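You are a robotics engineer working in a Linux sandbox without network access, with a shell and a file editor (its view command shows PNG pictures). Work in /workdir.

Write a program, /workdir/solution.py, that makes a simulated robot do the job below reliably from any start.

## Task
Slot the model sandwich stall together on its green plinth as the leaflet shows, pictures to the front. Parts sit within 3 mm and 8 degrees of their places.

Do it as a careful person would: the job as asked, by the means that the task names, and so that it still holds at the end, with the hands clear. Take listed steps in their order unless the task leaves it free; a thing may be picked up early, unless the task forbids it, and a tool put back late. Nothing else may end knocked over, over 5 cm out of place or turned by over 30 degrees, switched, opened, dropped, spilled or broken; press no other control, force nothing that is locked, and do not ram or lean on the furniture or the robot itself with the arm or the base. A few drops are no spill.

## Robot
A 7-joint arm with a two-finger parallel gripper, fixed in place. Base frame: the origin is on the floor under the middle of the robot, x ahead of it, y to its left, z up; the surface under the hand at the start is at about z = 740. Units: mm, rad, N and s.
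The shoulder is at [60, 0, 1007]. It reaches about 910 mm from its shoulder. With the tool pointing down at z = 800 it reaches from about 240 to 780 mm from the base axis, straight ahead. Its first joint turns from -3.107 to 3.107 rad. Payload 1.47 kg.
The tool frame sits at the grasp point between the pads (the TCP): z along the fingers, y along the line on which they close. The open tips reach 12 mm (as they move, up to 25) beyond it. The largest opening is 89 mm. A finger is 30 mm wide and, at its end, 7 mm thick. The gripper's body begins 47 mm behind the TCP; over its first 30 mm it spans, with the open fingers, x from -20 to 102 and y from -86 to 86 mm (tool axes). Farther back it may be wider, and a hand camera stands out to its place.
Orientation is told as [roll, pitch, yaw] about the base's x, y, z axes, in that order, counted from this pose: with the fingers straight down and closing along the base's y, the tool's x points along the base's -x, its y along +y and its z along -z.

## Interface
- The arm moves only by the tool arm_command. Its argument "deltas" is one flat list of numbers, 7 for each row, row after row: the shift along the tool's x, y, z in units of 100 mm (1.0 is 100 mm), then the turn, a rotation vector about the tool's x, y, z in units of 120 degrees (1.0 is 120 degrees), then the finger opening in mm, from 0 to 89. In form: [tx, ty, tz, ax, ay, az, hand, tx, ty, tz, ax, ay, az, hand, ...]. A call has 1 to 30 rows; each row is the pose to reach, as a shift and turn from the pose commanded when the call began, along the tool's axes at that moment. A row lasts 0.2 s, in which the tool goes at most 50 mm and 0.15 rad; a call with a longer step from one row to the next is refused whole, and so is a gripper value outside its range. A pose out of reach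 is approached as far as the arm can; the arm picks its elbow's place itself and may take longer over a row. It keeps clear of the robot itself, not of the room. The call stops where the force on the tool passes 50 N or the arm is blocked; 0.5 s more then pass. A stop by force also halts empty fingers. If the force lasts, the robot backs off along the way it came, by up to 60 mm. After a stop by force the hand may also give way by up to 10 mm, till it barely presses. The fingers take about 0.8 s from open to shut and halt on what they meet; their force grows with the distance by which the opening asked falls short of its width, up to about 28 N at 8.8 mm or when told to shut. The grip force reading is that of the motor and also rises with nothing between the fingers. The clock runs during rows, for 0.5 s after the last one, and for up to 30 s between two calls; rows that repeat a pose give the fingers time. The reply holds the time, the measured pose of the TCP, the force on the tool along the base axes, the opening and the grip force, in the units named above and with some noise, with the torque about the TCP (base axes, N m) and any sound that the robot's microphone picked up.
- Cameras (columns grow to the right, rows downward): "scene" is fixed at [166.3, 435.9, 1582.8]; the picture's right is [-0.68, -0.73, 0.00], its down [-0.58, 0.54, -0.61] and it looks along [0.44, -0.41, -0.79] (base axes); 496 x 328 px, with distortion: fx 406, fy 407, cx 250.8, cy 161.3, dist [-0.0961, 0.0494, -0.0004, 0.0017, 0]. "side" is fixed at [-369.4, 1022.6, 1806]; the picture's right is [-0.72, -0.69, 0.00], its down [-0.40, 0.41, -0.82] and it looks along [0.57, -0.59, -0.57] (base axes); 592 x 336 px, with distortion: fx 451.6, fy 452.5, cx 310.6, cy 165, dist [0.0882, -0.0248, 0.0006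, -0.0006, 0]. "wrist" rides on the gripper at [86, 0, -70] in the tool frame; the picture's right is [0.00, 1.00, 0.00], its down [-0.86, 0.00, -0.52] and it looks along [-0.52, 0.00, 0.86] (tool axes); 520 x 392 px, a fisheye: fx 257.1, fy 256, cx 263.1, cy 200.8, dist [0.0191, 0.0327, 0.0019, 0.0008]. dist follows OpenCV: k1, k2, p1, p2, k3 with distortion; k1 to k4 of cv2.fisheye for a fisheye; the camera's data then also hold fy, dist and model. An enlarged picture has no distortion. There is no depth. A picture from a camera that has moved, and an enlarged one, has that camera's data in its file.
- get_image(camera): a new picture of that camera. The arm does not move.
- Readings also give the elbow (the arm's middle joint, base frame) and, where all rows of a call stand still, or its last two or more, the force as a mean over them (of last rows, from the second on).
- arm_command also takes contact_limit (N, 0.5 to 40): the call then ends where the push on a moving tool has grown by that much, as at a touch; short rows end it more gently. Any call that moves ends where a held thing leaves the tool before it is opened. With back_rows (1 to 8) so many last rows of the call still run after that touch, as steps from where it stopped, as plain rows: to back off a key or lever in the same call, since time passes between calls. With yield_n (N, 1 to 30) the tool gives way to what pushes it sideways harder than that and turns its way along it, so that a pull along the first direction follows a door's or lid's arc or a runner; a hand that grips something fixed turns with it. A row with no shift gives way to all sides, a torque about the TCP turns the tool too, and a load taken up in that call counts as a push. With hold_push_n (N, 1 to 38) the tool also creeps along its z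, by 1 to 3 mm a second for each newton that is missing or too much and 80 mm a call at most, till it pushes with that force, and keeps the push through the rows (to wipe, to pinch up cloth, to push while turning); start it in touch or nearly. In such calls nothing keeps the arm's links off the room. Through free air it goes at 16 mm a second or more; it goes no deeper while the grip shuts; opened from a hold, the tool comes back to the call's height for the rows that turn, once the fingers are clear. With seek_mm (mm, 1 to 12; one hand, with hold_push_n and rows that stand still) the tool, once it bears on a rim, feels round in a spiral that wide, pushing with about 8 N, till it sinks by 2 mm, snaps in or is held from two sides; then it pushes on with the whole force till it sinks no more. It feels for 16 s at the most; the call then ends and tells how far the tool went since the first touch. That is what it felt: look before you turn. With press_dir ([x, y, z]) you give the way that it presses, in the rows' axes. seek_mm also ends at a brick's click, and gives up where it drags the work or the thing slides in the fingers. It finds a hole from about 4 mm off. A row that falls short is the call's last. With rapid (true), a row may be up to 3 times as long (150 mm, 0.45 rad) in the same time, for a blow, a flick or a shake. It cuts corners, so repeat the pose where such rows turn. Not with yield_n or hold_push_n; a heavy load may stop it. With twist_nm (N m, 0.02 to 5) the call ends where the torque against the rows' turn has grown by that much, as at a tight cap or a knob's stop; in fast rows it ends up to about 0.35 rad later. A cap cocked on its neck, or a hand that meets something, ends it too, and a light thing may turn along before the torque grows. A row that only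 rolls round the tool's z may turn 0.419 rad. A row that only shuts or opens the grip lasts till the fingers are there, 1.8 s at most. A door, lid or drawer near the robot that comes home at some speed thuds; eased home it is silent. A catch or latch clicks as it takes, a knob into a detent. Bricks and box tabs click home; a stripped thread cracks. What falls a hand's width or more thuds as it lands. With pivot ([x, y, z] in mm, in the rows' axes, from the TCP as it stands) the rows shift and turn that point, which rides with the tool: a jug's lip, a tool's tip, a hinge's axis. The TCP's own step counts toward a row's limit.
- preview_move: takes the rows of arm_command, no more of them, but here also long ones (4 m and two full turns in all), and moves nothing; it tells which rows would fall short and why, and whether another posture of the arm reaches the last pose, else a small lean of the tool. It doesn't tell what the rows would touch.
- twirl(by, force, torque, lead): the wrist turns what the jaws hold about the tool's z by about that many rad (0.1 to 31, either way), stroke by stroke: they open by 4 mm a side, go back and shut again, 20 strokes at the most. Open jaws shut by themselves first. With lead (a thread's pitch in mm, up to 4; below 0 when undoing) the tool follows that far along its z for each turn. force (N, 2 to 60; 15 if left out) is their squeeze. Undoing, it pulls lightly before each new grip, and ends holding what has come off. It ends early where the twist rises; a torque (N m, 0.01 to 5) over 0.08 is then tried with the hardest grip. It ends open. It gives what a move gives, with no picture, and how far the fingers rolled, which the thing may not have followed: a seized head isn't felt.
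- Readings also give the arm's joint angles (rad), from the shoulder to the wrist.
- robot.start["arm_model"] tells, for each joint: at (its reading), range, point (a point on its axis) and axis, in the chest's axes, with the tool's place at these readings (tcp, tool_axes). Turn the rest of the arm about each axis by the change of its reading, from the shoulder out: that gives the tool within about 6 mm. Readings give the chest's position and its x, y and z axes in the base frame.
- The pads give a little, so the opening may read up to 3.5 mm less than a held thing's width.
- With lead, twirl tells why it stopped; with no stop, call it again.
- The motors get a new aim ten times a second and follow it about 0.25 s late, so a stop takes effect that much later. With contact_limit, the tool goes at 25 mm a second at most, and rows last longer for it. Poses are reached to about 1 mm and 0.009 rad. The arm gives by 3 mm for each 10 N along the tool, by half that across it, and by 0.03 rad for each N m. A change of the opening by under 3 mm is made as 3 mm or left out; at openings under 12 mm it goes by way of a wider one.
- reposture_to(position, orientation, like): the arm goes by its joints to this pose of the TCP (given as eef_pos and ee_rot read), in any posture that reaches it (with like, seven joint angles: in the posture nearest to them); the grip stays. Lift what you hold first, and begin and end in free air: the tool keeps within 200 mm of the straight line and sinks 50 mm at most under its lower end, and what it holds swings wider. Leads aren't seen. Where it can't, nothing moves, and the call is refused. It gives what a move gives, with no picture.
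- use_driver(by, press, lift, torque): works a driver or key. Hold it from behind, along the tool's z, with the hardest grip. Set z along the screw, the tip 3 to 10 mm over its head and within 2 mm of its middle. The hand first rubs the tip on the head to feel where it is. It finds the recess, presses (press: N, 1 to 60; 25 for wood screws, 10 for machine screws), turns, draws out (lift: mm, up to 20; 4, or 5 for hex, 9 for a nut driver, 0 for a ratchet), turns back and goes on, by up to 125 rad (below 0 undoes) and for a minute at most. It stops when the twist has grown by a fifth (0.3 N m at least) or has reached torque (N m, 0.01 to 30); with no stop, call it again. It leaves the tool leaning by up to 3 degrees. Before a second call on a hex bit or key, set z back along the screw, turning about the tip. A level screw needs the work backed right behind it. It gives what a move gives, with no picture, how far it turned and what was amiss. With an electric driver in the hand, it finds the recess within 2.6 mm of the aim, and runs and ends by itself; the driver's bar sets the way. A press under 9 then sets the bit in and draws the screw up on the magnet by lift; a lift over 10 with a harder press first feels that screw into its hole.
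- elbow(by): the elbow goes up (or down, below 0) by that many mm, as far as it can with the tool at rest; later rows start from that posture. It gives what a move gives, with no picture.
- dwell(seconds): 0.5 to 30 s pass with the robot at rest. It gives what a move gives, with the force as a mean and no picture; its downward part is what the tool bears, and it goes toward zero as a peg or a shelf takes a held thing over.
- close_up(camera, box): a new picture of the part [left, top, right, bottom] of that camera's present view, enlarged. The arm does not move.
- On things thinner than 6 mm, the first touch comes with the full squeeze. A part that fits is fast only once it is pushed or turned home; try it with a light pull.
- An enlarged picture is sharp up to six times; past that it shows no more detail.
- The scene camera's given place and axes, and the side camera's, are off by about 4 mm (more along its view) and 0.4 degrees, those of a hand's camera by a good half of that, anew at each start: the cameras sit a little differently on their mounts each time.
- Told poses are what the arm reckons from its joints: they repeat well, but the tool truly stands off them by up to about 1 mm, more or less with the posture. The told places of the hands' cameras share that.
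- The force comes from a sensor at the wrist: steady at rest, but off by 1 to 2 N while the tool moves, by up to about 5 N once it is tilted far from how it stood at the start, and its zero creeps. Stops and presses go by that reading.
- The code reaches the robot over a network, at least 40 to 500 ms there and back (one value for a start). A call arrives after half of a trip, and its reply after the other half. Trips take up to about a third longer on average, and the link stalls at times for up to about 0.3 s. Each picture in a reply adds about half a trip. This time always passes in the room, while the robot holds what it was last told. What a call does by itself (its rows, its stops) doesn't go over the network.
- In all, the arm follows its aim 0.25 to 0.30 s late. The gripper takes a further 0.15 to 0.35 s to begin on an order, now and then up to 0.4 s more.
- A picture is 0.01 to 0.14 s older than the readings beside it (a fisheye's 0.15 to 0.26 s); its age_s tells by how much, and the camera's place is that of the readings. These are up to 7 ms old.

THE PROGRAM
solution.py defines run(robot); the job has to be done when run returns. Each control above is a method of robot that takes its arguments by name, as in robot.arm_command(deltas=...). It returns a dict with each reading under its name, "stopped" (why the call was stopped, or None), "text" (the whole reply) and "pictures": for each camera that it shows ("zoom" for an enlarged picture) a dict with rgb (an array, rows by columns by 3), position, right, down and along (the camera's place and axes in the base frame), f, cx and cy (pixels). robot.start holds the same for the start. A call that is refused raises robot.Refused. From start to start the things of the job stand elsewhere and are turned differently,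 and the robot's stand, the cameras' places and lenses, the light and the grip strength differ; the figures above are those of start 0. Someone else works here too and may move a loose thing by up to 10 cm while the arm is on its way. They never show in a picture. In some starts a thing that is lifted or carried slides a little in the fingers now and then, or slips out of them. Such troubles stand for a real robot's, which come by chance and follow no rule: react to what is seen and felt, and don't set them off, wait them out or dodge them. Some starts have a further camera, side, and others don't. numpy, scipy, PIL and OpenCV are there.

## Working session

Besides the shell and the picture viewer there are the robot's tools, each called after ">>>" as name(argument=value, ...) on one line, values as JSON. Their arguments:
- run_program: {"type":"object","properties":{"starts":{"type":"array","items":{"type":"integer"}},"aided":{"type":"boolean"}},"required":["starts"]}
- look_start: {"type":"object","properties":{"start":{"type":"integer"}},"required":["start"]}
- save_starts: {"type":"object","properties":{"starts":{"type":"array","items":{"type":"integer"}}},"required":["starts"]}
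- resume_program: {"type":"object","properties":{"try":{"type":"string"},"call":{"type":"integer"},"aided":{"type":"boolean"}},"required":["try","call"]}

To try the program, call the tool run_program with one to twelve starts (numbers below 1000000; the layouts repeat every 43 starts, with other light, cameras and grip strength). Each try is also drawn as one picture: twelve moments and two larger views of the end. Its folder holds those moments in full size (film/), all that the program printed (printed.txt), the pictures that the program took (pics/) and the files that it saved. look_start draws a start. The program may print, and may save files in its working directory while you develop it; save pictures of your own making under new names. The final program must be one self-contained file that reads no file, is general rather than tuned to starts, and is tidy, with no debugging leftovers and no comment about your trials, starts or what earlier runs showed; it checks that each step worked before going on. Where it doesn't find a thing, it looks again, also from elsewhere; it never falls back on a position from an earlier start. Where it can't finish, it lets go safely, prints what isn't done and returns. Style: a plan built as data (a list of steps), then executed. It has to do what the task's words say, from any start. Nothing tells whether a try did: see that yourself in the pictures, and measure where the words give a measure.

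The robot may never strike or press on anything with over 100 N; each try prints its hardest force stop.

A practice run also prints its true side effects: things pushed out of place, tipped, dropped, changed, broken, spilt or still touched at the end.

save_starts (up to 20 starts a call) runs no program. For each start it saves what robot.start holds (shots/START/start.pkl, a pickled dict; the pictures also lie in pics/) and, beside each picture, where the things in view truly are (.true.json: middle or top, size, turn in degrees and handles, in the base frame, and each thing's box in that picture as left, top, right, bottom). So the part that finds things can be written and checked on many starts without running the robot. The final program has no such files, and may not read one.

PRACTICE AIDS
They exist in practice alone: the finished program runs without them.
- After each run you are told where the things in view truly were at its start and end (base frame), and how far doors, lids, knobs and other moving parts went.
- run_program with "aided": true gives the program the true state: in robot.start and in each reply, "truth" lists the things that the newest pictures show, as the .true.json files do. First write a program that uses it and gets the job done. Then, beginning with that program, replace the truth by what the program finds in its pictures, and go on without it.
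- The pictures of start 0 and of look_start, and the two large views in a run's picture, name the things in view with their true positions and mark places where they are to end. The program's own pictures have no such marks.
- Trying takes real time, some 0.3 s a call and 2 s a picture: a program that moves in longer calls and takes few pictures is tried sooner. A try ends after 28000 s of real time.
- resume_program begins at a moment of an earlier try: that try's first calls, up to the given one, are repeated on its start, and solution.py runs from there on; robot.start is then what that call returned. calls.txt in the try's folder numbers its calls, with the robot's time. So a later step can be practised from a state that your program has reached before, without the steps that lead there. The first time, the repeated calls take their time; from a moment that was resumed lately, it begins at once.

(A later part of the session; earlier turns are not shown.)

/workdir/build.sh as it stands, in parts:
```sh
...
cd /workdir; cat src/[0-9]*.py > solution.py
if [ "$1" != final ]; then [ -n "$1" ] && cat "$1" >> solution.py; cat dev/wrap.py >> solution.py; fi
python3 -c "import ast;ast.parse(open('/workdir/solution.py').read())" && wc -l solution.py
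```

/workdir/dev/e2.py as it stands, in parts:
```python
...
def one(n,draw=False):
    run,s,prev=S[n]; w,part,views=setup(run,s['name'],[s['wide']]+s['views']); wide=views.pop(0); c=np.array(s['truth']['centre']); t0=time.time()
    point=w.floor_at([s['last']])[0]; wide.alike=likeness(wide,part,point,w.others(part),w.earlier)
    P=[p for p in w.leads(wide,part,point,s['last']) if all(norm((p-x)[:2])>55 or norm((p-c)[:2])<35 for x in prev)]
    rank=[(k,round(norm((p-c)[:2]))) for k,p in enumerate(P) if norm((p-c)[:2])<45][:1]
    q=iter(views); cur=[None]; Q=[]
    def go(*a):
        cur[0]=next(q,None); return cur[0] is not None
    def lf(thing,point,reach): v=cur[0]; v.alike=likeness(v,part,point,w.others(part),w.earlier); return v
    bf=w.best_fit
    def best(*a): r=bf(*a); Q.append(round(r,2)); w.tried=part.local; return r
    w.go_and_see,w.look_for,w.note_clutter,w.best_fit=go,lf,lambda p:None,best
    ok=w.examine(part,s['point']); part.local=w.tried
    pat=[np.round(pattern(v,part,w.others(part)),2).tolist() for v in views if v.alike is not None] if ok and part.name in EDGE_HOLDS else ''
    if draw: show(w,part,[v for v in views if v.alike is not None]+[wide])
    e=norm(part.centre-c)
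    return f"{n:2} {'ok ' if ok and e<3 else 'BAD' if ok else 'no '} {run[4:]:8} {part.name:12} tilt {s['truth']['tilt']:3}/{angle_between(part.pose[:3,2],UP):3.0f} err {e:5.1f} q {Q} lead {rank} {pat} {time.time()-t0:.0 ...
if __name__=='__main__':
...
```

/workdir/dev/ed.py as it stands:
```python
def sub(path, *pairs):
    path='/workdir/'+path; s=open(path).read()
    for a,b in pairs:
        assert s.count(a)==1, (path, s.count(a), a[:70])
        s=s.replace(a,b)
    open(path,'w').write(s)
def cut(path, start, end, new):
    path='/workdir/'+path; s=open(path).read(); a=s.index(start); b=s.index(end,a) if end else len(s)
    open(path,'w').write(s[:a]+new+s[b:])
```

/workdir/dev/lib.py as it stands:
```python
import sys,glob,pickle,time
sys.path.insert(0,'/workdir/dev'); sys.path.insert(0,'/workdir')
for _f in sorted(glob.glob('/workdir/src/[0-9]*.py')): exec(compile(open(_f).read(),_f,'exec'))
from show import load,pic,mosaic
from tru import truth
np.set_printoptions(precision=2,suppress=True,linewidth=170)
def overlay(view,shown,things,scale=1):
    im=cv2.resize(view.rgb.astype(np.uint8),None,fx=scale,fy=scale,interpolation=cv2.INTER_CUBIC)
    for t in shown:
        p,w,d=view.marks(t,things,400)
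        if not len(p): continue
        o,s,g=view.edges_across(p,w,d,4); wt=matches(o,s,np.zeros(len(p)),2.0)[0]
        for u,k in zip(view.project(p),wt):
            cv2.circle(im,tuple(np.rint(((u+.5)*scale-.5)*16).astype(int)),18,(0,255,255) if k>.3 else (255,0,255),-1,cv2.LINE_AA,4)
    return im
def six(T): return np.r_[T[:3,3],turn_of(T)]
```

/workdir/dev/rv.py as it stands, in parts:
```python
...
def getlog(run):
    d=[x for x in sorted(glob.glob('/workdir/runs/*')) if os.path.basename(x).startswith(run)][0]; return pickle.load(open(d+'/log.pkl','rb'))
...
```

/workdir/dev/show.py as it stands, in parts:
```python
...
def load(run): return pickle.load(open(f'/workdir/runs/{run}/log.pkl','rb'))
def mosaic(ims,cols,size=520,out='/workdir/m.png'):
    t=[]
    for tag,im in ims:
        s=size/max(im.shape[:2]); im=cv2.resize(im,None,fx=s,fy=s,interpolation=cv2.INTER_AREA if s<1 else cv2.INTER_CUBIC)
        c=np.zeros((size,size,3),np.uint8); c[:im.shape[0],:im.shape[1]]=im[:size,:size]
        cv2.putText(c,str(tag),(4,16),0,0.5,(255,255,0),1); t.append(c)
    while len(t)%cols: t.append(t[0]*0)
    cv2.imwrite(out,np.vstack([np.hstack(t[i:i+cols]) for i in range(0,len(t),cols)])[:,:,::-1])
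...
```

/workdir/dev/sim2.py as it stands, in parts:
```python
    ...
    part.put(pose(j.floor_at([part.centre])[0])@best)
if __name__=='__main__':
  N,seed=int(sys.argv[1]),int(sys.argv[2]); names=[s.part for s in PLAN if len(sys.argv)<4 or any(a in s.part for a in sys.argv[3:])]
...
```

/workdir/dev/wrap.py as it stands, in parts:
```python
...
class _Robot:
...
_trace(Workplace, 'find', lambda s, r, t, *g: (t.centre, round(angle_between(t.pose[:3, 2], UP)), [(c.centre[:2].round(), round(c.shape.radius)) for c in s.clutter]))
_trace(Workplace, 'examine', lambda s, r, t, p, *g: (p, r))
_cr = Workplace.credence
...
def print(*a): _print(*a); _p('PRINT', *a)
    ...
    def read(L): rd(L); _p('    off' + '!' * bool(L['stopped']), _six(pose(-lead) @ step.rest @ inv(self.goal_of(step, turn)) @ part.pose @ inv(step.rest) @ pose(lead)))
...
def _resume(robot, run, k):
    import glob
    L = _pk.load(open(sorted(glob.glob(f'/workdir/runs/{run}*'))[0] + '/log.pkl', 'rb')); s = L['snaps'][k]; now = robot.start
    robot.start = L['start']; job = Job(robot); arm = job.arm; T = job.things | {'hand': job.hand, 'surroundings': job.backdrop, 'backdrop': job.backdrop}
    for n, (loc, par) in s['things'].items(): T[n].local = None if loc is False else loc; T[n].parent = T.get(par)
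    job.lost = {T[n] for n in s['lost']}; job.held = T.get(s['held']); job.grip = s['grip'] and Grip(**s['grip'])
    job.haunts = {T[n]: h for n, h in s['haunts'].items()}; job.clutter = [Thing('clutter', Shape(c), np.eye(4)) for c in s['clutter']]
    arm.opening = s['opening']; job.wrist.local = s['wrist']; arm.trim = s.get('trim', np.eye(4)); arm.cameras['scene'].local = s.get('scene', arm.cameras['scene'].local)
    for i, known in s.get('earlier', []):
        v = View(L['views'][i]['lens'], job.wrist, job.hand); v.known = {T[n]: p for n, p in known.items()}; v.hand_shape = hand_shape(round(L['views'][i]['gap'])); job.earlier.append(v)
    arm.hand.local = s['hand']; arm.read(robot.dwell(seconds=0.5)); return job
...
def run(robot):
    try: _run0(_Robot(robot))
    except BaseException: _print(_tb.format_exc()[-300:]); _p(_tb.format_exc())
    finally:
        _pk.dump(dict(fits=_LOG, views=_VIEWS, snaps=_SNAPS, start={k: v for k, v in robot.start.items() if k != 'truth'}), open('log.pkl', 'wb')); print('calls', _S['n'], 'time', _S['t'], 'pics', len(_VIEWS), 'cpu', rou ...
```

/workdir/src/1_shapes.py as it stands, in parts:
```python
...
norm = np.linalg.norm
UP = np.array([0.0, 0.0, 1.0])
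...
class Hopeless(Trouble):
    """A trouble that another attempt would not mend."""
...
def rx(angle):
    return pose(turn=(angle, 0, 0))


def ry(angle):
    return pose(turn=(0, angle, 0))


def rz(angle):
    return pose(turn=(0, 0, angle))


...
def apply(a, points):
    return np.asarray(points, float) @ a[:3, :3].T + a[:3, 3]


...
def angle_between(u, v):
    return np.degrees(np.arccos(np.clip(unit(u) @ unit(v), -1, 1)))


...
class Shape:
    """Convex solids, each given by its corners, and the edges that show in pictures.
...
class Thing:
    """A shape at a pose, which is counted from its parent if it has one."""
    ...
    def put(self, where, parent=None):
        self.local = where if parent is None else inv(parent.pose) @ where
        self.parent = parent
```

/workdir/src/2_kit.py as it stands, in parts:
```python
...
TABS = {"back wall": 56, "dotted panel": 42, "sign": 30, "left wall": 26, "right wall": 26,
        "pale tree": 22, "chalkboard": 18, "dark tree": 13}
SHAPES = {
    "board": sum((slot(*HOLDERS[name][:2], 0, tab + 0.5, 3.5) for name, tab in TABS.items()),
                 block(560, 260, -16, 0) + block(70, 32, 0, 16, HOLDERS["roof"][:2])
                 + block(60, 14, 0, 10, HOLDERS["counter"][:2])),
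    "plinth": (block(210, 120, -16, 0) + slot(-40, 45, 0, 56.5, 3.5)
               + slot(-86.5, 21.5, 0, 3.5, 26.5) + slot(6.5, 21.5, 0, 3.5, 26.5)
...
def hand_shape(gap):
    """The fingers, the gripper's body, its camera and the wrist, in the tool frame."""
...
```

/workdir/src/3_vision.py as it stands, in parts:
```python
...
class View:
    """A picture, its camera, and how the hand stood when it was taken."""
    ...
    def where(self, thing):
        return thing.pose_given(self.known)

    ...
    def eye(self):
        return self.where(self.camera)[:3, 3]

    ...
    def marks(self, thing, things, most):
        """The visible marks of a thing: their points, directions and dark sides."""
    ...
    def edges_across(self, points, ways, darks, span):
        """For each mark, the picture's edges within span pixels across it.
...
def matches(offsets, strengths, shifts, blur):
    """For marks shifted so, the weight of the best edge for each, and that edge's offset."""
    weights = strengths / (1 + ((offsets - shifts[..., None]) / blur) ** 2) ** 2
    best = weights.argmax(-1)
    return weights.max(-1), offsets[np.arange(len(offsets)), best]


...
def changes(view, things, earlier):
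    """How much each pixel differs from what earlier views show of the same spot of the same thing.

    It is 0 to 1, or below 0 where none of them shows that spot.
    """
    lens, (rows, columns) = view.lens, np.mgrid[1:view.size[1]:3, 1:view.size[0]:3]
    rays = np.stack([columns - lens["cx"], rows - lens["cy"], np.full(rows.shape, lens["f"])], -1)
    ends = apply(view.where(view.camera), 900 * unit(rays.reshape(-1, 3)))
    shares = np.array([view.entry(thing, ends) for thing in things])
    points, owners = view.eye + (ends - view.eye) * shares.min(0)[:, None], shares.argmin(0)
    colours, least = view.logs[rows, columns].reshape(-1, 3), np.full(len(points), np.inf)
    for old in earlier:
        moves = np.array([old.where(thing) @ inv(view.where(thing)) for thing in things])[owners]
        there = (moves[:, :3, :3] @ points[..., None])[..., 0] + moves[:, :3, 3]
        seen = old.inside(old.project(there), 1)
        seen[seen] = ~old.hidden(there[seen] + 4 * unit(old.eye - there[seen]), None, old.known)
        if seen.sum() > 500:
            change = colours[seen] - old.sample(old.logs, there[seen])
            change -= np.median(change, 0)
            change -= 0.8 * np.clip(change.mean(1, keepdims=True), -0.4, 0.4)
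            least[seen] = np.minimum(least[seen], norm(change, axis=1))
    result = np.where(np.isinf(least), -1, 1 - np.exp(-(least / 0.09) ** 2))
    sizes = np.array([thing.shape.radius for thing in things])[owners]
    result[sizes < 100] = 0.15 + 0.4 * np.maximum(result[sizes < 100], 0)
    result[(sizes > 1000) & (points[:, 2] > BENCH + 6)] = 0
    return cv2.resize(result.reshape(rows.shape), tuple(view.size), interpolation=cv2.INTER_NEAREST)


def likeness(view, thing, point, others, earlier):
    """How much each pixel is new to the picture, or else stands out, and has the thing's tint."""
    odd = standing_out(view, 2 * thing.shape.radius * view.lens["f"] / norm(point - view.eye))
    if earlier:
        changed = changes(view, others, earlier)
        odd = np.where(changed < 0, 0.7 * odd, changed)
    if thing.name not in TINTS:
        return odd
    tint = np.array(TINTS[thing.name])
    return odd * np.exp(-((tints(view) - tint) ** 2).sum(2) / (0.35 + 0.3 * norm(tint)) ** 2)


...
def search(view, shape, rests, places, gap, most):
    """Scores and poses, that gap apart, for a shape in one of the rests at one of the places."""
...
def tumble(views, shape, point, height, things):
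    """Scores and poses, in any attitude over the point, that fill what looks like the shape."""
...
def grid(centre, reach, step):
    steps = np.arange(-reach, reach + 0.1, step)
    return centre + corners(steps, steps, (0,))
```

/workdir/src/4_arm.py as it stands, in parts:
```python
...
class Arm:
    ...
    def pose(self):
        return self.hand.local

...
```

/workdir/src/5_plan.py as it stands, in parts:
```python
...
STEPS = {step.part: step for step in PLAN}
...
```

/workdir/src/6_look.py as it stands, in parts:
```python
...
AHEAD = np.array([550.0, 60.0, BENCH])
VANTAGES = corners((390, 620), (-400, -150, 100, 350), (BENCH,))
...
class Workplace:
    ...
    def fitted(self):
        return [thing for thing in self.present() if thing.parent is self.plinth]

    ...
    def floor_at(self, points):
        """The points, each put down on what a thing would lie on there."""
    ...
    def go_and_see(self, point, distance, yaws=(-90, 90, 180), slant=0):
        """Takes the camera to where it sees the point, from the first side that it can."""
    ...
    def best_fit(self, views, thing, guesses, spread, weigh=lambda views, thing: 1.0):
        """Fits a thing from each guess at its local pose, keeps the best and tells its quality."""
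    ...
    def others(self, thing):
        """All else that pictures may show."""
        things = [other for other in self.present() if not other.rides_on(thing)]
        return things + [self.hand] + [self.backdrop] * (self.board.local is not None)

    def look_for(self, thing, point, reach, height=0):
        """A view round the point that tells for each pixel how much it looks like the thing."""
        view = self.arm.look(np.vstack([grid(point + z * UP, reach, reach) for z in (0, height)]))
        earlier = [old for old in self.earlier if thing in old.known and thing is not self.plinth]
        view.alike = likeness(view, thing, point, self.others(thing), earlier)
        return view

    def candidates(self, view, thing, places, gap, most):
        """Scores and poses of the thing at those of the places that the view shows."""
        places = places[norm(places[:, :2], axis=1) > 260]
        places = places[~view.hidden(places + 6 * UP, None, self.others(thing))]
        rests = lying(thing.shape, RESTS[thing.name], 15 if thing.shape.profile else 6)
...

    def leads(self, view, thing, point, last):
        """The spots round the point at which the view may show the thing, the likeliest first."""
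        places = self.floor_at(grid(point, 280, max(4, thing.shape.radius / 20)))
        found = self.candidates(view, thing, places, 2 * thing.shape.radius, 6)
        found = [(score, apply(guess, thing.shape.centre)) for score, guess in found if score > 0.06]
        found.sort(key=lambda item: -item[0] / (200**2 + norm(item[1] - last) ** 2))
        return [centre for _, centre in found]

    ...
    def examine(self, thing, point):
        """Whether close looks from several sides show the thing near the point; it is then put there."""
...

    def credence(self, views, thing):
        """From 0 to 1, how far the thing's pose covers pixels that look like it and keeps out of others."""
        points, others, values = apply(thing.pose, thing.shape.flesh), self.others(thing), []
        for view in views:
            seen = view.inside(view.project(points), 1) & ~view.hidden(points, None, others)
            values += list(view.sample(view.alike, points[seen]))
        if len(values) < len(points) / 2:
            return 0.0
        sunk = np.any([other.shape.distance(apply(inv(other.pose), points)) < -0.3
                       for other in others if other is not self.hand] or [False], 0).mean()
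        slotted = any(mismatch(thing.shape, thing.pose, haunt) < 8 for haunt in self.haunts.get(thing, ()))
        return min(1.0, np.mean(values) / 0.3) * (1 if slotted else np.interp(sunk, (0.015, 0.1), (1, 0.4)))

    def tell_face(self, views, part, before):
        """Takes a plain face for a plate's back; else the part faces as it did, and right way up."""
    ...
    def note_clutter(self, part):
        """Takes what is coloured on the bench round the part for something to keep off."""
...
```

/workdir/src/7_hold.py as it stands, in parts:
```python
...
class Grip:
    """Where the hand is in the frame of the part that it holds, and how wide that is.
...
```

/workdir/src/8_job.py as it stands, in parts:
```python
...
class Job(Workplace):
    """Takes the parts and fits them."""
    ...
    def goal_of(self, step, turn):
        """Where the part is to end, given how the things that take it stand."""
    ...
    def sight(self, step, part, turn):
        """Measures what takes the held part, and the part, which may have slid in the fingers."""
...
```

View /workdir/m.png

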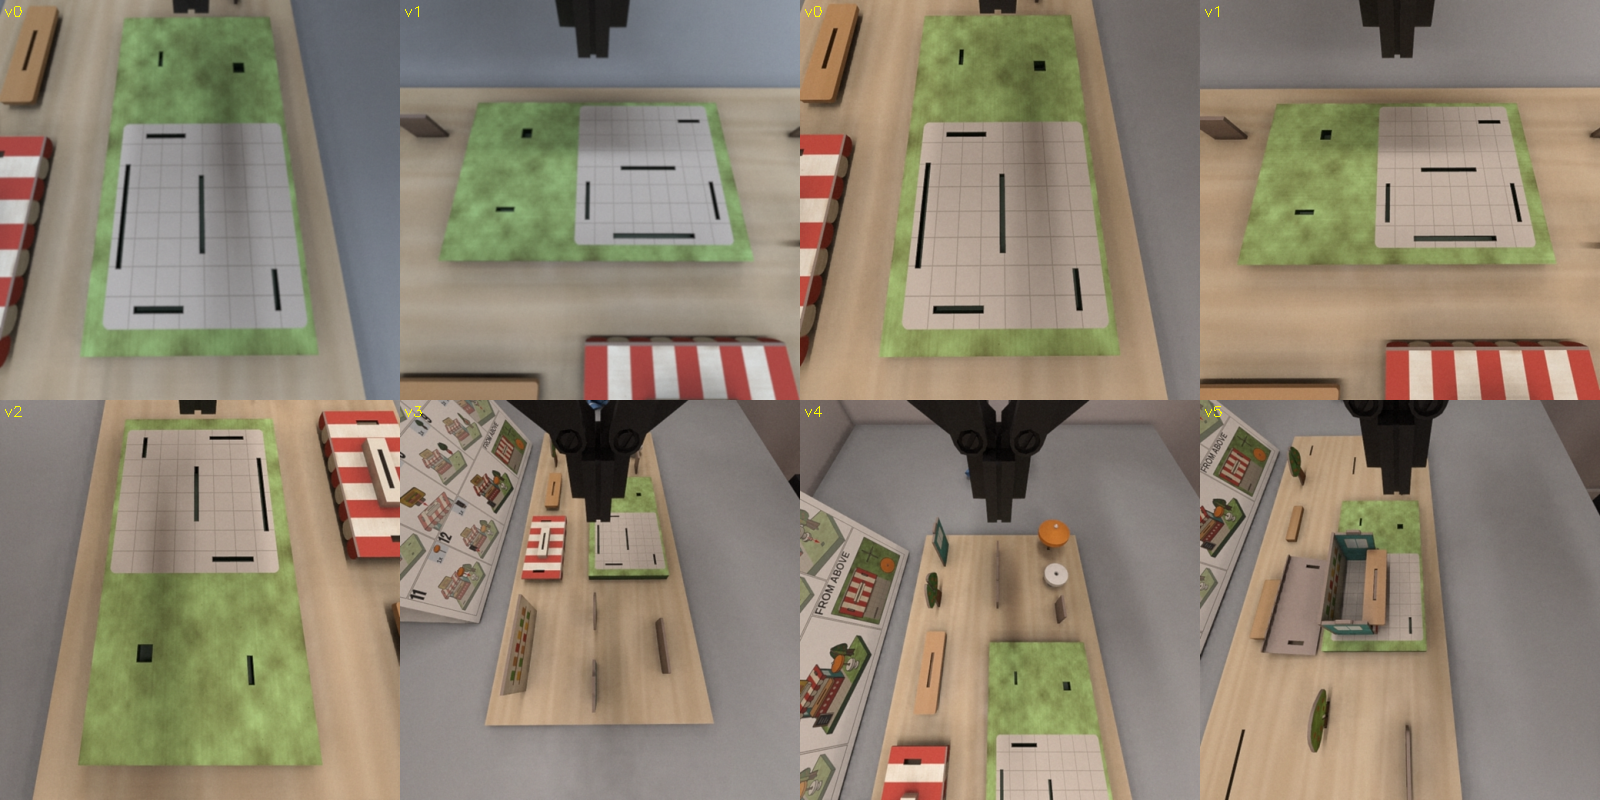

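```bash
cd /workdir/dev; cat > ex.py <<'E'
# offline replay of examine():  job, views = replay(RUN, snap#, [view idx], name)
from rv import *
def load_job(L, k):
    s = L['snaps'][k]
    class R: start = L['start']
    job = Job(R); arm = job.arm; T = job.things | {'hand': job.hand, 'surroundings': job.backdrop, 'backdrop': job.backdrop}
    for n, (loc, par) in s['things'].items(): T[n].local = None if loc is False else loc; T[n].parent = T.get(par)
    job.lost = {T[n] for n in s['lost']}; job.held = T.get(s['held']); job.grip = s['grip'] and Grip(**s['grip'])
    job.haunts = {T[n]: h for n, h in s['haunts'].items()}; job.clutter = [Thing('clutter', Shape(c), np.eye(4)) for c in s['clutter']]
    arm.hand.local = s['hand']; arm.joints = s['joints']; arm.gap = s['gap']; arm.opening = s['opening']; job.wrist.local = s['wrist']; arm.hand.shape = hand_shape(round(arm.gap))
    for i, known in s.get('earlier', []):
        v = View(L['views'][i]['lens'], job.wrist, job.hand); v.known = {T[n]: p for n, p in known.items()}; v.hand_shape = hand_shape(round(L['views'][i]['gap'])); job.earlier.append(v)
    return job
def view_of(job, L, i, thing=None, point=None):
    d = L['views'][i]; job.hand.local = d['hand']; job.hand.shape = hand_shape(round(d['gap'])); v = View(d['lens'], job.wrist, job.hand)
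    if thing: v.alike = likeness(v, thing, point, job.others(thing), [o for o in job.earlier if thing in o.known])
    return v
def grey(a): return np.ascontiguousarray(np.repeat((np.clip(a, 0, 1) * 255).astype(np.uint8)[::-1, ::-1, None], 3, 2))
E
python3 - <<'E'
from ex import *
L=getlog('038_start16'); job=load_job(L,0); roof=job.things['roof']; job.lost.add(roof); p=np.array([583.,60,772])
ims=[];ms=[]
for i in (5,6,7,8):
    v=view_of(job,L,i,roof,p); ims.append((f'v{i}',np.ascontiguousarray(overlay(v,[roof],job.others(roof)+[roof])[::-1,::-1]))); ms.append(('',grey(v.alike)))
mosaic(ims+ms,4,400)
E
```

```text
Traceback (most recent call last):
  File "<stdin>", line 2, in <module>
  File "/workdir/dev/ex.py", line 6, in load_job
    job = Job(R); arm = job.arm; T = job.things | {'hand': job.hand, 'surroundings': job.backdrop, 'backdrop': job.backdrop}
  File "/workdir/src/8_job.py", line 28, in __init__
    super().__init__(robot)
    ~~~~~~~~~~~~~~~~^^^^^^^
  File "/workdir/src/6_look.py", line 31, in __init__
    self.arm = Arm(robot)
               ~~~^^^^^^^
  File "/workdir/src/4_arm.py", line 67, in __init__
    self.mount = inv(self.chain.tool) @ self.cameras["wrist"].local
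                                        ~~~~~~~~~~~~^^^^^^^^^
KeyError: 'wrist'
```

View /workdir/m.png

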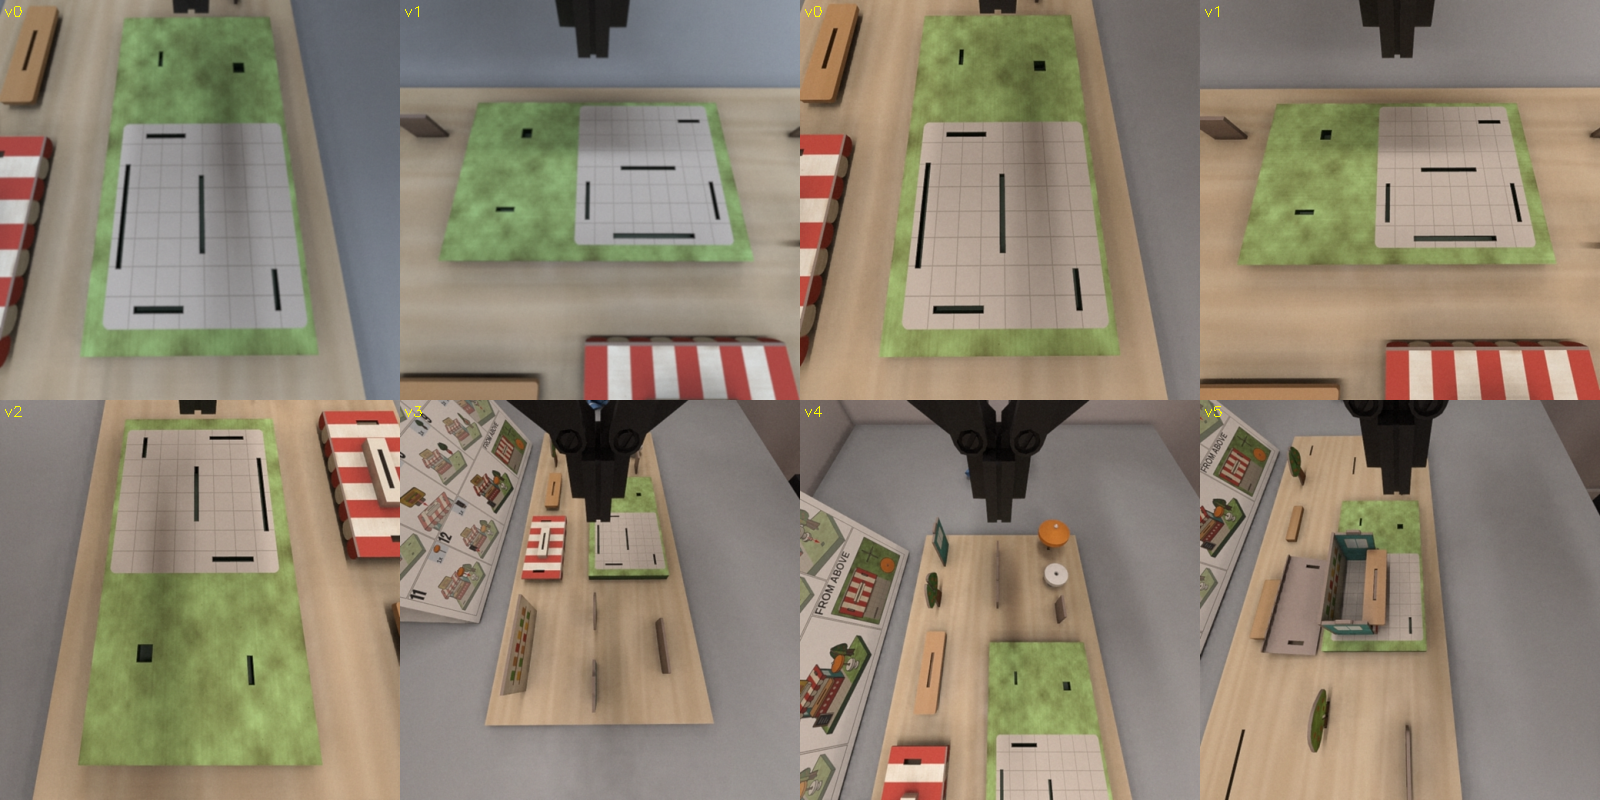

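```bash
cd /workdir; python3 - <<'E'
import sys; sys.path.insert(0,'/workdir/dev')
from ed import *
sub('dev/wrap.py',("robot.start = L['start']; job","robot.start = _S['start'] = L['start']; job"),("for k, v in robot.start.items() if k != 'truth'","for k, v in _S.get('start', robot.start).items() if k != 'truth'"))
E
cd dev; python3 - <<'E'
from ex import *
L=getlog('038_start16'); L['start']=getlog('033_start16')['start']; job=load_job(L,0); roof=job.things['roof']; job.lost.add(roof); p=np.array([583.,60,772])
ims=[];ms=[]
for i in (5,6,7,8):
    v=view_of(job,L,i,roof,p); ims.append((f'v{i}',np.ascontiguousarray(overlay(v,[roof],job.others(roof)+[roof])[::-1,::-1]))); ms.append(('',grey(v.alike)))
mosaic(ims+ms,4,400)
E
```

```text
(no output)
```

View /workdir/m.png

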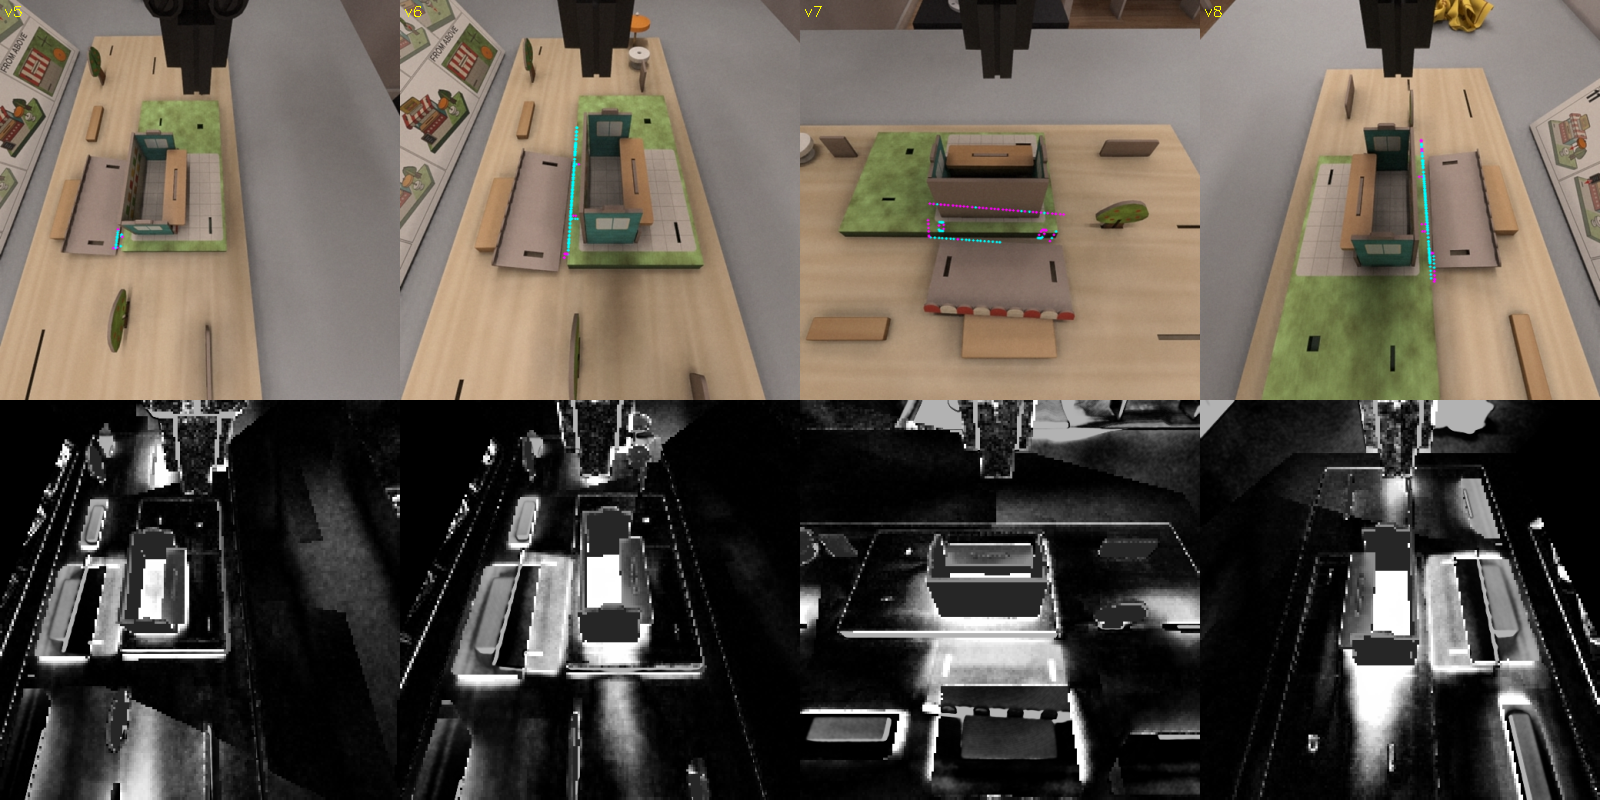

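```bash
cd /workdir/dev; cat > cases.py <<'E'
# collect examine() cases from logs into /tmp/cases/*.pkl
from ex import *
import re, os
os.makedirs('/workdir/cases', exist_ok=True)
KEY={'back wall':'back wall','left wall':'side wall','right wall':'side wall','dotted panel':'dotted','counter':'counter','roof':'roof','sign':'sign','dark tree':'dark tree','pale tree':'pale tree','table':'model table','parasol':'parasol','chalkboard':'chalkboard'}
for d in sorted(glob.glob('/workdir/runs/*')):
    run=os.path.basename(d)
    if not any(run.startswith(a) for a in sys.argv[1:]) or not os.path.exists(d+'/log.pkl'): continue
    lines=open(d+'/trace.txt').read().split('\n'); L=None; snap=None; name=None; n=0
    for l in lines:
        m=re.match(r'\[(\d+) \d+\] (.*)',l)
        if not m: continue
        c,r=int(m[1]),m[2]
        if r.startswith('snap#'): snap=int(r.split()[0][5:])
        if r.startswith('>> find'): name=r[8:].strip(); c_find=c; drop=last.startswith('>> recover') or 'recover' in prev
        if r.startswith('>> examine'): c0=c
        if r.startswith('<< examine') and name in KEY and snap is not None:
            L=L or getlog(run); p=np.array(re.search(r'array\(\[(.*?)\]',r)[1].split(','),float)
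            idx=[i for i,v in enumerate(L['views']) if c0<v['call']<=c and v['camera']=='wrist']
            fits=[f for f in L['fits'] if c0<f['call']<=c]
            if not fits or 'wrist' not in L['start']['pictures']: continue
            idx=sorted({i for f in fits for i in f['views']}); T=[L['views'][i]['truth'] for i in idx if L['views'][i]['truth']]
            if not T: continue
            P=fits[0]['pre'][0]; cs=[t for x in T for t in (x['things'] if isinstance(x,dict) else x) if KEY[name] in t['name'] and 'centre' in t]
            if 'side' in KEY[name]:
                o='left wall' if name=='right wall' else 'right wall'; cs=[t for t in cs if norm(np.array(t['centre'])-apply(P[o],SHAPES[o].centre))>8]
            s=L['snaps'][snap]; need=set(idx)|{i for i,_ in s['earlier']}
            out=dict(start=L['start'],snaps=[s],views={i:L['views'][i] for i in need},idx=idx,name=name,point=p,poses=P,truth=cs and (np.array(cs[-1]['centre']),cs[-1].get('tilt')),ok='True' in r,drop=drop)
            if drop or n%4==0: pickle.dump(out,open(f'/workdir/cases/{run}_{c}.pkl','wb')); print(run,c,name,p.round(),out['truth'],out['ok'],len(idx),'drop'*drop)
            n+=not drop
        if not r.startswith(('@','  ')): prev=locals().get('last',''); last=r
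E
python3 cases.py 029 031 032 033 2>&1 | cut -c1-130 | grep drop | awk '{print}' | head -70; ls /workdir/cases | wc -l
```

```text
    if r.startswith('>> find'): name=r[8:].strip(); c_find=c; drop=last.startswith('>> recover') or 'recover' in prev
0
```

```bash
cd /workdir/dev; sed -i "s/L=None; snap=None; name=None; n=0/L=None; snap=None; name=None; n=0; last=prev=''/; s/prev=locals().get('last',''); last=r/prev=last; last=r/" cases.py; python3 cases.py 029 031 032 033 2>&1 | cut -c1-130 | grep "drop\|Error\|line" | sed 's/array//; s/  */ /g' | head -70; ls /workdir/cases | wc -l
```

```text
 File "/workdir/dev/cases.py", line 27, in <module>
KeyError: 'earlier'
0
```

```bash
cd /workdir/dev; sed -i "s/            s=L\['snaps'\]\[snap\]; need/            s=L['snaps'][snap]\n            if 'earlier' not in s: s['earlier']=[(i,{k:p for k,p in next(f for f in L['fits'] if 'scene' in f['free'])['post'][0].items() if k in SHAPES}|{'surroundings':L['snaps'][0]['things']['board'][0],'hand':L['views'][i]['hand']}) for i in sorted({i for f in L['fits'] if {'board','wrist'}\&set(f['free']) for i in f['views']})]\n            need/" cases.py; python3 cases.py 029 031 032 033 2>&1 | cut -c1-130 | grep "drop\|Error\|line" | sed 's/array//; s/  */ /g' | head -70; ls /workdir/cases | wc -l
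```

```text
029_start11 56 left wall [650. 255. 756.] (([674., 324., 751.]), 103) False 3 drop
029_start11 65 left wall [673. 324. 741.] (([674., 324., 751.]), 103) True 2 drop
029_start11 86 left wall [505. 273. 741.] (([503., 274., 751.]), 90) True 3 drop
029_start11 98 left wall [459. 293. 741.] (([458., 296., 741.]), 90) True 2 drop
029_start13 134 roof [560. 154. 778.] (([637., 171., 773.]), 180) False 3 drop
029_start13 141 roof [688. 62. 762.] (([637., 171., 773.]), 180) False 3 drop
029_start13 148 roof [572. 350. 762.] (([637., 171., 773.]), 180) False 3 drop
029_start13 156 roof [564. 158. 778.] (([637., 171., 773.]), 180) False 3 drop
029_start13 163 roof [568. -98. 762.] (([637., 171., 773.]), 180) False 3 drop
029_start13 170 roof [576. 330. 762.] (([637., 171., 773.]), 180) False 3 drop
029_start13 180 roof [580. 148. 778.] (([637., 171., 773.]), 180) True 3 drop
029_start14 160 dark tree [596. 18. 773.] (([595., 21., 773.]), 90) True 2 drop
029_start14 196 dark tree [360. 14. 739.] (([360., 16., 741.]), 90) True 2 drop
029_start14 212 dark tree [360. 14. 739.] (([360., 19., 741.]), 90) True 2 drop
029_start14 228 dark tree [360. 14. 739.] (([359., 17., 741.]), 90) True 2 drop
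029_start14 244 dark tree [360. 14. 739.] (([358., 20., 741.]), 90) True 2 drop
029_start8 108 dotted panel [573. 160. 773.] (([600., -85., 770.]), 0) False 3 drop
029_start8 115 dotted panel [573. 96. 773.] (([600., -85., 770.]), 0) False 3 drop
029_start8 122 dotted panel [545. 124. 773.] (([600., -85., 770.]), 0) False 3 drop
029_start8 130 dotted panel [589. 60. 773.] (([600., -85., 770.]), 0) False 3 drop
029_start8 137 dotted panel [565. 28. 773.] (([600., -85., 770.]), 0) False 3 drop
029_start8 143 dotted panel [581. -88. 757.] (([600., -85., 770.]), 0) True 2 drop
029_start8 231 dark tree [578. 48. 771.] (([576., 49., 803.]), 3) True 2 drop
033_start10 57 left wall [650. 304. 756.] (([604., 205., 778.]), 88) False 3 drop
033_start10 67 left wall [607. 197. 758.] (([604., 205., 778.]), 88) True 3 drop
033_start10 189 sign [565. 264. 756.] (([607., 204., 757.]), 90) False 3 drop
033_start10 197 sign [605. 203. 758.] (([607., 204., 757.]), 90) True 2 drop
033_start16 143 roof [584. 32. 783.] (([645., 61., 769.]), 166) True 3 drop
033_start2 45 back wall [642. 100. 757.] (([632., 104., 776.]), 87) True 3 drop
033_start2 163 left wall [600. 305. 756.] (([533., 211., 757.]), 90) False 3 drop
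033_start2 171 left wall [534. 209. 757.] (([533., 211., 757.]), 90) True 2 drop
033_start2 278 right wall [624. -80. 757.] (([623., -76., 766.]), 83) True 3 drop
033_start2 297 right wall [362. -80. 741.] (([361., -79., 741.]), 90) True 2 drop
033_start2 334 right wall [685. 252. 756.] (([695., 251., 777.]), 90) True 3 drop
033_start2 365 dotted panel [ 599. -136. 756.] (([ 600., -135., 770.]), 0) True 2 drop
033_start2 434 sign [578. 154. 773.] (([541., 191., 779.]), 12) True 3 drop
033_start21 65 left wall [600. 455. 755.] (([560., 436., 757.]), 90) True 2 drop
033_start21 186 counter [587. 256. 783.] (([608., 213., 775.]), 0) True 2 drop
033_start21 249 roof [566. 249. 778.] (([640., 304., 768.]), 169) True 3 drop
033_start23 42 back wall [685. 265. 756.] (([643., 219., 767.]), 90) True 3 drop
033_start23 138 back wall [686. 265. 756.] (([687., 267., 798.]), 76) True 2 drop
033_start23 173 left wall [569. 117. 773.] (([569., 116., 773.]), 90) True 2 drop
033_start23 323 dotted panel [575. 108. 773.] (([624., -49., 767.]), 65) False 3 drop
033_start23 331 dotted panel [627. -56. 757.] (([624., -49., 767.]), 65) True 3 drop
033_start23 404 counter [524. 103. 775.] (([523., 105., 775.]), 0) True 2 drop
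033_start26 70 left wall [600. 355. 755.] (([542., 240., 767.]), 85) False 3 drop
033_start26 80 left wall [543. 240. 757.] (([542., 240., 767.]), 85) True 3 drop
033_start26 163 dotted panel [574. 158. 773.] (([511., 155., 773.]), 90) False 3 drop
033_start26 169 dotted panel [542. 186. 773.] (([511., 155., 773.]), 90) True 2 drop
033_start26 232 counter [521. 140. 774.] (([521., 138., 775.]), 180) True 2 drop
033_start3 54 back wall [592. 200. 773.] (([590., 201., 773.]), 90) True 3 drop
033_start30 84 back wall [661. 249. 773.] (([670., 252., 770.]), 71) True 3 drop
033_start32 100 dotted panel [570. 163. 773.] (([513., 154., 773.]), 90) False 3 drop
033_start32 106 dotted panel [542. 183. 773.] (([513., 154., 773.]), 90) True 2 drop
033_start32 195 counter [680. 41. 756.] (([646., 43., 759.]), 180) True 2 drop
033_start32 228 roof [679. 168. 756.] (([680., 168., 774.]), 0) True 2 drop
033_start32 296 pale tree [600. 275. 756.] (([679., 135., 773.]), 90) False 3 drop
033_start32 306 pale tree [683. 130. 757.] (([679., 135., 773.]), 90) True 3 drop
033_start4 41 back wall [541. 58. 773.] (([542., 56., 773.]), 90) True 2 drop
033_start4 196 counter [555. 122. 767.] (([592., 23., 849.]), 0) False 3 drop
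033_start4 203 counter [587. 54. 774.] (([592., 23., 849.]), 0) False 3 drop
033_start4 210 counter [627. -30. 767.] (([592., 23., 849.]), 0) False 3 drop
033_start4 218 counter [599. 26. 783.] (([592., 23., 849.]), 0) False 3 drop
033_start4 225 counter [555. 50. 783.] (([592., 23., 849.]), 0) False 3 drop
033_start4 232 counter [ 595. -178. 767.] (([592., 23., 849.]), 0) False 3 drop
033_start4 241 counter [604. 36. 783.] (([592., 23., 849.]), 0) False 3 drop
033_start4 248 counter [600. -36. 783.] (([592., 23., 849.]), 0) False 3 drop
033_start4 255 counter [580. 60. 783.] (([592., 23., 849.]), 0) False 3 drop
033_start4 263 counter [562. 60. 774.] (([592., 23., 849.]), 0) True 3 drop
033_start40 43 back wall [550. 163. 773.] (([551., 164., 773.]), 90) True 2 drop
129
```

```bash
cd /workdir; cat > /tmp/e4.py <<'E'
import sys; sys.path.insert(0,'/workdir/dev')
from ed import *
cut('src/6_look.py','    def leads(self','    def credence(','''    def leads(self, thing, last):
        """The spots at which the thing may be: where it was taken from or brought to, then ever farther off."""
        haunts = [apply(haunt, thing.shape.centre) for haunt in self.haunts.get(thing, ())]
        yield from (self.floor_at([point])[0] for point in haunts if norm((point - last)[:2]) < 90)
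        points = self.floor_at([last, last, *sorted(VANTAGES, key=lambda p: norm(p - last))])
        for point, yaws in zip(points, itertools.cycle([(-90, 90, 180), (180, 90, -90)])):
            if self.go_and_see(point, 330, yaws):
                view = self.look_for(thing, point, 180)
                places = self.floor_at(grid(point, 280, max(4, thing.shape.radius / 20)))
                found = [(score, apply(guess, thing.shape.centre))
                         for score, guess in self.candidates(view, thing, places, 45, 8) if score > 0.06]
                found.sort(key=lambda item: -item[0] / (200**2 + norm(item[1] - last) ** 2))
                yield from (centre for _, centre in found[:4])

    def locate(self, thing):
        if thing in self.lost:
            self.find(thing)

    def find(self, thing):
        """Follows the leads; the less clear a sight of the thing is, the more others it has to beat."""
        last, sights = None if thing.local is None else thing.pose, []
        self.lost.add(thing)
        thing.put(last)
        for lead in self.leads(thing, AHEAD if last is None else thing.centre):
            sights.append(self.examine(thing, lead))
            quality, thing.local, views = max(sights, key=lambda sight: sight[0])
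            if quality > max(0.64, 0.85 - 0.04 * len(sights)):
                self.lost.remove(thing)
                if thing.name in TABS or thing.name == "counter":
                    self.tell_face(views, thing, last)
                return self.note_clutter(thing)
            thing.local = last
        raise Hopeless(f"the {thing.name} was not found")

    def examine(self, thing, point):
        """Looks at a spot from several sides; returns the quality and the pose of the best fit, and the views."""
        shape, views = thing.shape, []
        reach, spread = shape.radius + 35, (3, 3, 3, 5, 5, 5)
        if thing is self.plinth:
            spread = (4, 4, 10 * (self.board.local is None), 0, 0, 3)
        places = self.floor_at(grid(point, 36, max(2.4, shape.radius / 35)))
        haunts = [haunt for haunt in self.haunts.get(thing, ())
                  if norm((apply(haunt, shape.centre) - point)[:2]) < 50]
        stall = np.vstack([point, *(apply(part.pose, part.shape.skin) for part in self.fitted())]) - point
        height = stall[norm(stall[:, :2], axis=1) < 45, 2].max()

        def look_from(*sides):
            for yaws in sides:
                if self.go_and_see(point + height / 2 * UP, 170 + 0.8 * reach, yaws, 12):
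                    views.append(self.look_for(thing, point, reach, height))

        def best_of(known, found=()):
            guesses = [*known, *(where for _, where in found)]
            return self.best_fit(views, thing, guesses, spread, self.credence)

        look_from(*[(-90, 90), (180, 135, -135)][:1 if self.board.local is None else 2])
        flat = [found for view in views for found in self.candidates(view, thing, places, 12, 4)]
        quality = best_of(haunts, flat)
        if quality < 0.85 and thing is not self.plinth and any(view.alike.mean() > 0.01 for view in views):
            look_from((90, 45, -45))
            best_of([*haunts, thing.local], tumble(views, shape, point, height, self.others(thing)))
            quality = best_of(thing.local @ pose(shape.centre) @ flip @ pose(-shape.centre)
                              for flip in (np.eye(4), rx(180), ry(180), rz(180)))
        return quality, thing.local, views

''')
sub('dev/wrap.py',("lambda s, r, t, p, *g: (p, r))","lambda s, r, t, p, *g: (p, round(r[0], 2), r[1] is not None and apply(r[1], t.shape.centre)))"))
E
python3 /tmp/e4.py; cat > dev/exh.py <<'E'
# replay examine on the collected cases: python3 exh.py k n [filter]
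from ex import *
import os
def case(f):
    C=pickle.load(open(f,'rb')); job=load_job(C,0); t=job.things[C['name']]; P=C['poses']
    job.held=None; t.put(t.pose); job.lost={t}
    for n in ('board','plinth'): job.things[n].local=P[n]
    for n,p in P.items():
        if n in SHAPES and n not in ('board','plinth',t.name): job.things[n].put(p,job.things[n].parent)
    if C['snaps'][0]['what']=='deliver' and t.name in STEPS: job.haunts.setdefault(t,[t.pose]).append(job.goal_of(STEPS[t.name],STEPS[t.name].turns[0]))
    idx=list(C['idx']); job.go_and_see=lambda *a,**k: bool(idx); job.look_for=lambda th,p,*a: view_of(job,C,idx.pop(0),th,p)
    return C,job,t
def per_view(job,t,views): 
    out=[]
    for v in views:
        p,w,d=v.marks(t,job.others(t)+[t],200)
        if len(p)<8: out.append((len(p),0)); continue
        o,s,_=v.edges_across(p,w,d,4); wt=matches(o,s,np.zeros(len(p)),1.8)[0]; out.append((len(p),round(float(np.mean(wt>.3)+np.mean(np.minimum(wt,1)))/2,2)))
    return out
if __name__=='__main__':
    F=[f for f in sorted(glob.glob('/workdir/cases/*.pkl')) if len(sys.argv)<4 or any(a in f for a in sys.argv[3:])][int(sys.argv[1])::int(sys.argv[2])]
    for f in F:
        C,job,t=case(f)
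        if not C['truth'] or not C['drop'] and not os.environ.get('ALL'): continue
        t0=time.time(); q,where,views=job.examine(t,C['point']); e=norm(t.centre-C['truth'][0]); d=norm((C['point']-C['truth'][0])[:2])
        print(os.path.basename(f)[:-4].ljust(16),t.name.ljust(12),f"d={d:3.0f} q={q:.2f} err={e:5.1f} tilt {angle_between(t.pose[:3,2],UP):3.0f}/{C['truth'][1]:3.0f} cr={job.credence(views,t):.2f}",' '.join(f'{a}:{b}' for a,b in per_view(job,t,views)),'OK' if e<4 else 'miss' if d<60 else '',f'{time.time()-t0:.0f}s',flush=True)
E
python3 - <<'E'
import sys; sys.path.insert(0,'/workdir/dev')
from ed import *
sub('src/3_vision.py',("odd = np.where(changed < 0, 0.7 * odd, changed)","odd = np.where(changed < 0, 0.3 + 0.4 * odd, changed)"),
("""            change -= 0.8 * np.clip(change.mean(1, keepdims=True), -0.4, 0.4)
            least[seen] = np.minimum(least[seen], norm(change, axis=1))
""","""            shade = change.mean(1, keepdims=True)
            change += np.clip(0.2 * shade, -0.04, 0.1) - shade
            least[seen] = np.minimum(least[seen], norm(change, axis=1))
"""))
E
cd dev; export OMP_NUM_THREADS=1 OPENBLAS_NUM_THREADS=1; (timeout 560 python3 exh.py 0 2 > /tmp/a.txt 2>&1 & timeout 560 python3 exh.py 1 2 > /tmp/b.txt 2>&1; wait); sort /tmp/a.txt /tmp/b.txt | cut -c1-120
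```

```text
                                                                                                ~~~~^^^^^^^^^^^^^
                                                                                                ~~~~^^^^^^^^^^^^^
                                     ~~~~~~~~^^^^^
                                     ~~~~~~~~^^^^^
            ~~~~^^^
            ~~~~^^^
    C,job,t=case(f)
    C,job,t=case(f)
    C=pickle.load(open(f,'rb')); job=load_job(C,0); t=job.things[C['name']]; P=C['poses']
    C=pickle.load(open(f,'rb')); job=load_job(C,0); t=job.things[C['name']]; P=C['poses']
    job.lost = {T[n] for n in s['lost']}; job.held = T.get(s['held']); job.grip = s['grip'] and Grip(**s['grip'])
    job.lost = {T[n] for n in s['lost']}; job.held = T.get(s['held']); job.grip = s['grip'] and Grip(**s['grip'])
  File "/workdir/dev/ex.py", line 8, in load_job
  File "/workdir/dev/ex.py", line 8, in load_job
  File "/workdir/dev/exh.py", line 23, in <module>
  File "/workdir/dev/exh.py", line 23, in <module>
  File "/workdir/dev/exh.py", line 5, in case
  File "/workdir/dev/exh.py", line 5, in case
Traceback (most recent call last):
Traceback (most recent call last):
TypeError: Grip.__init__() got an unexpected keyword argument 'by_edges'
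TypeError: Grip.__init__() got an unexpected keyword argument 'by_edges'
```

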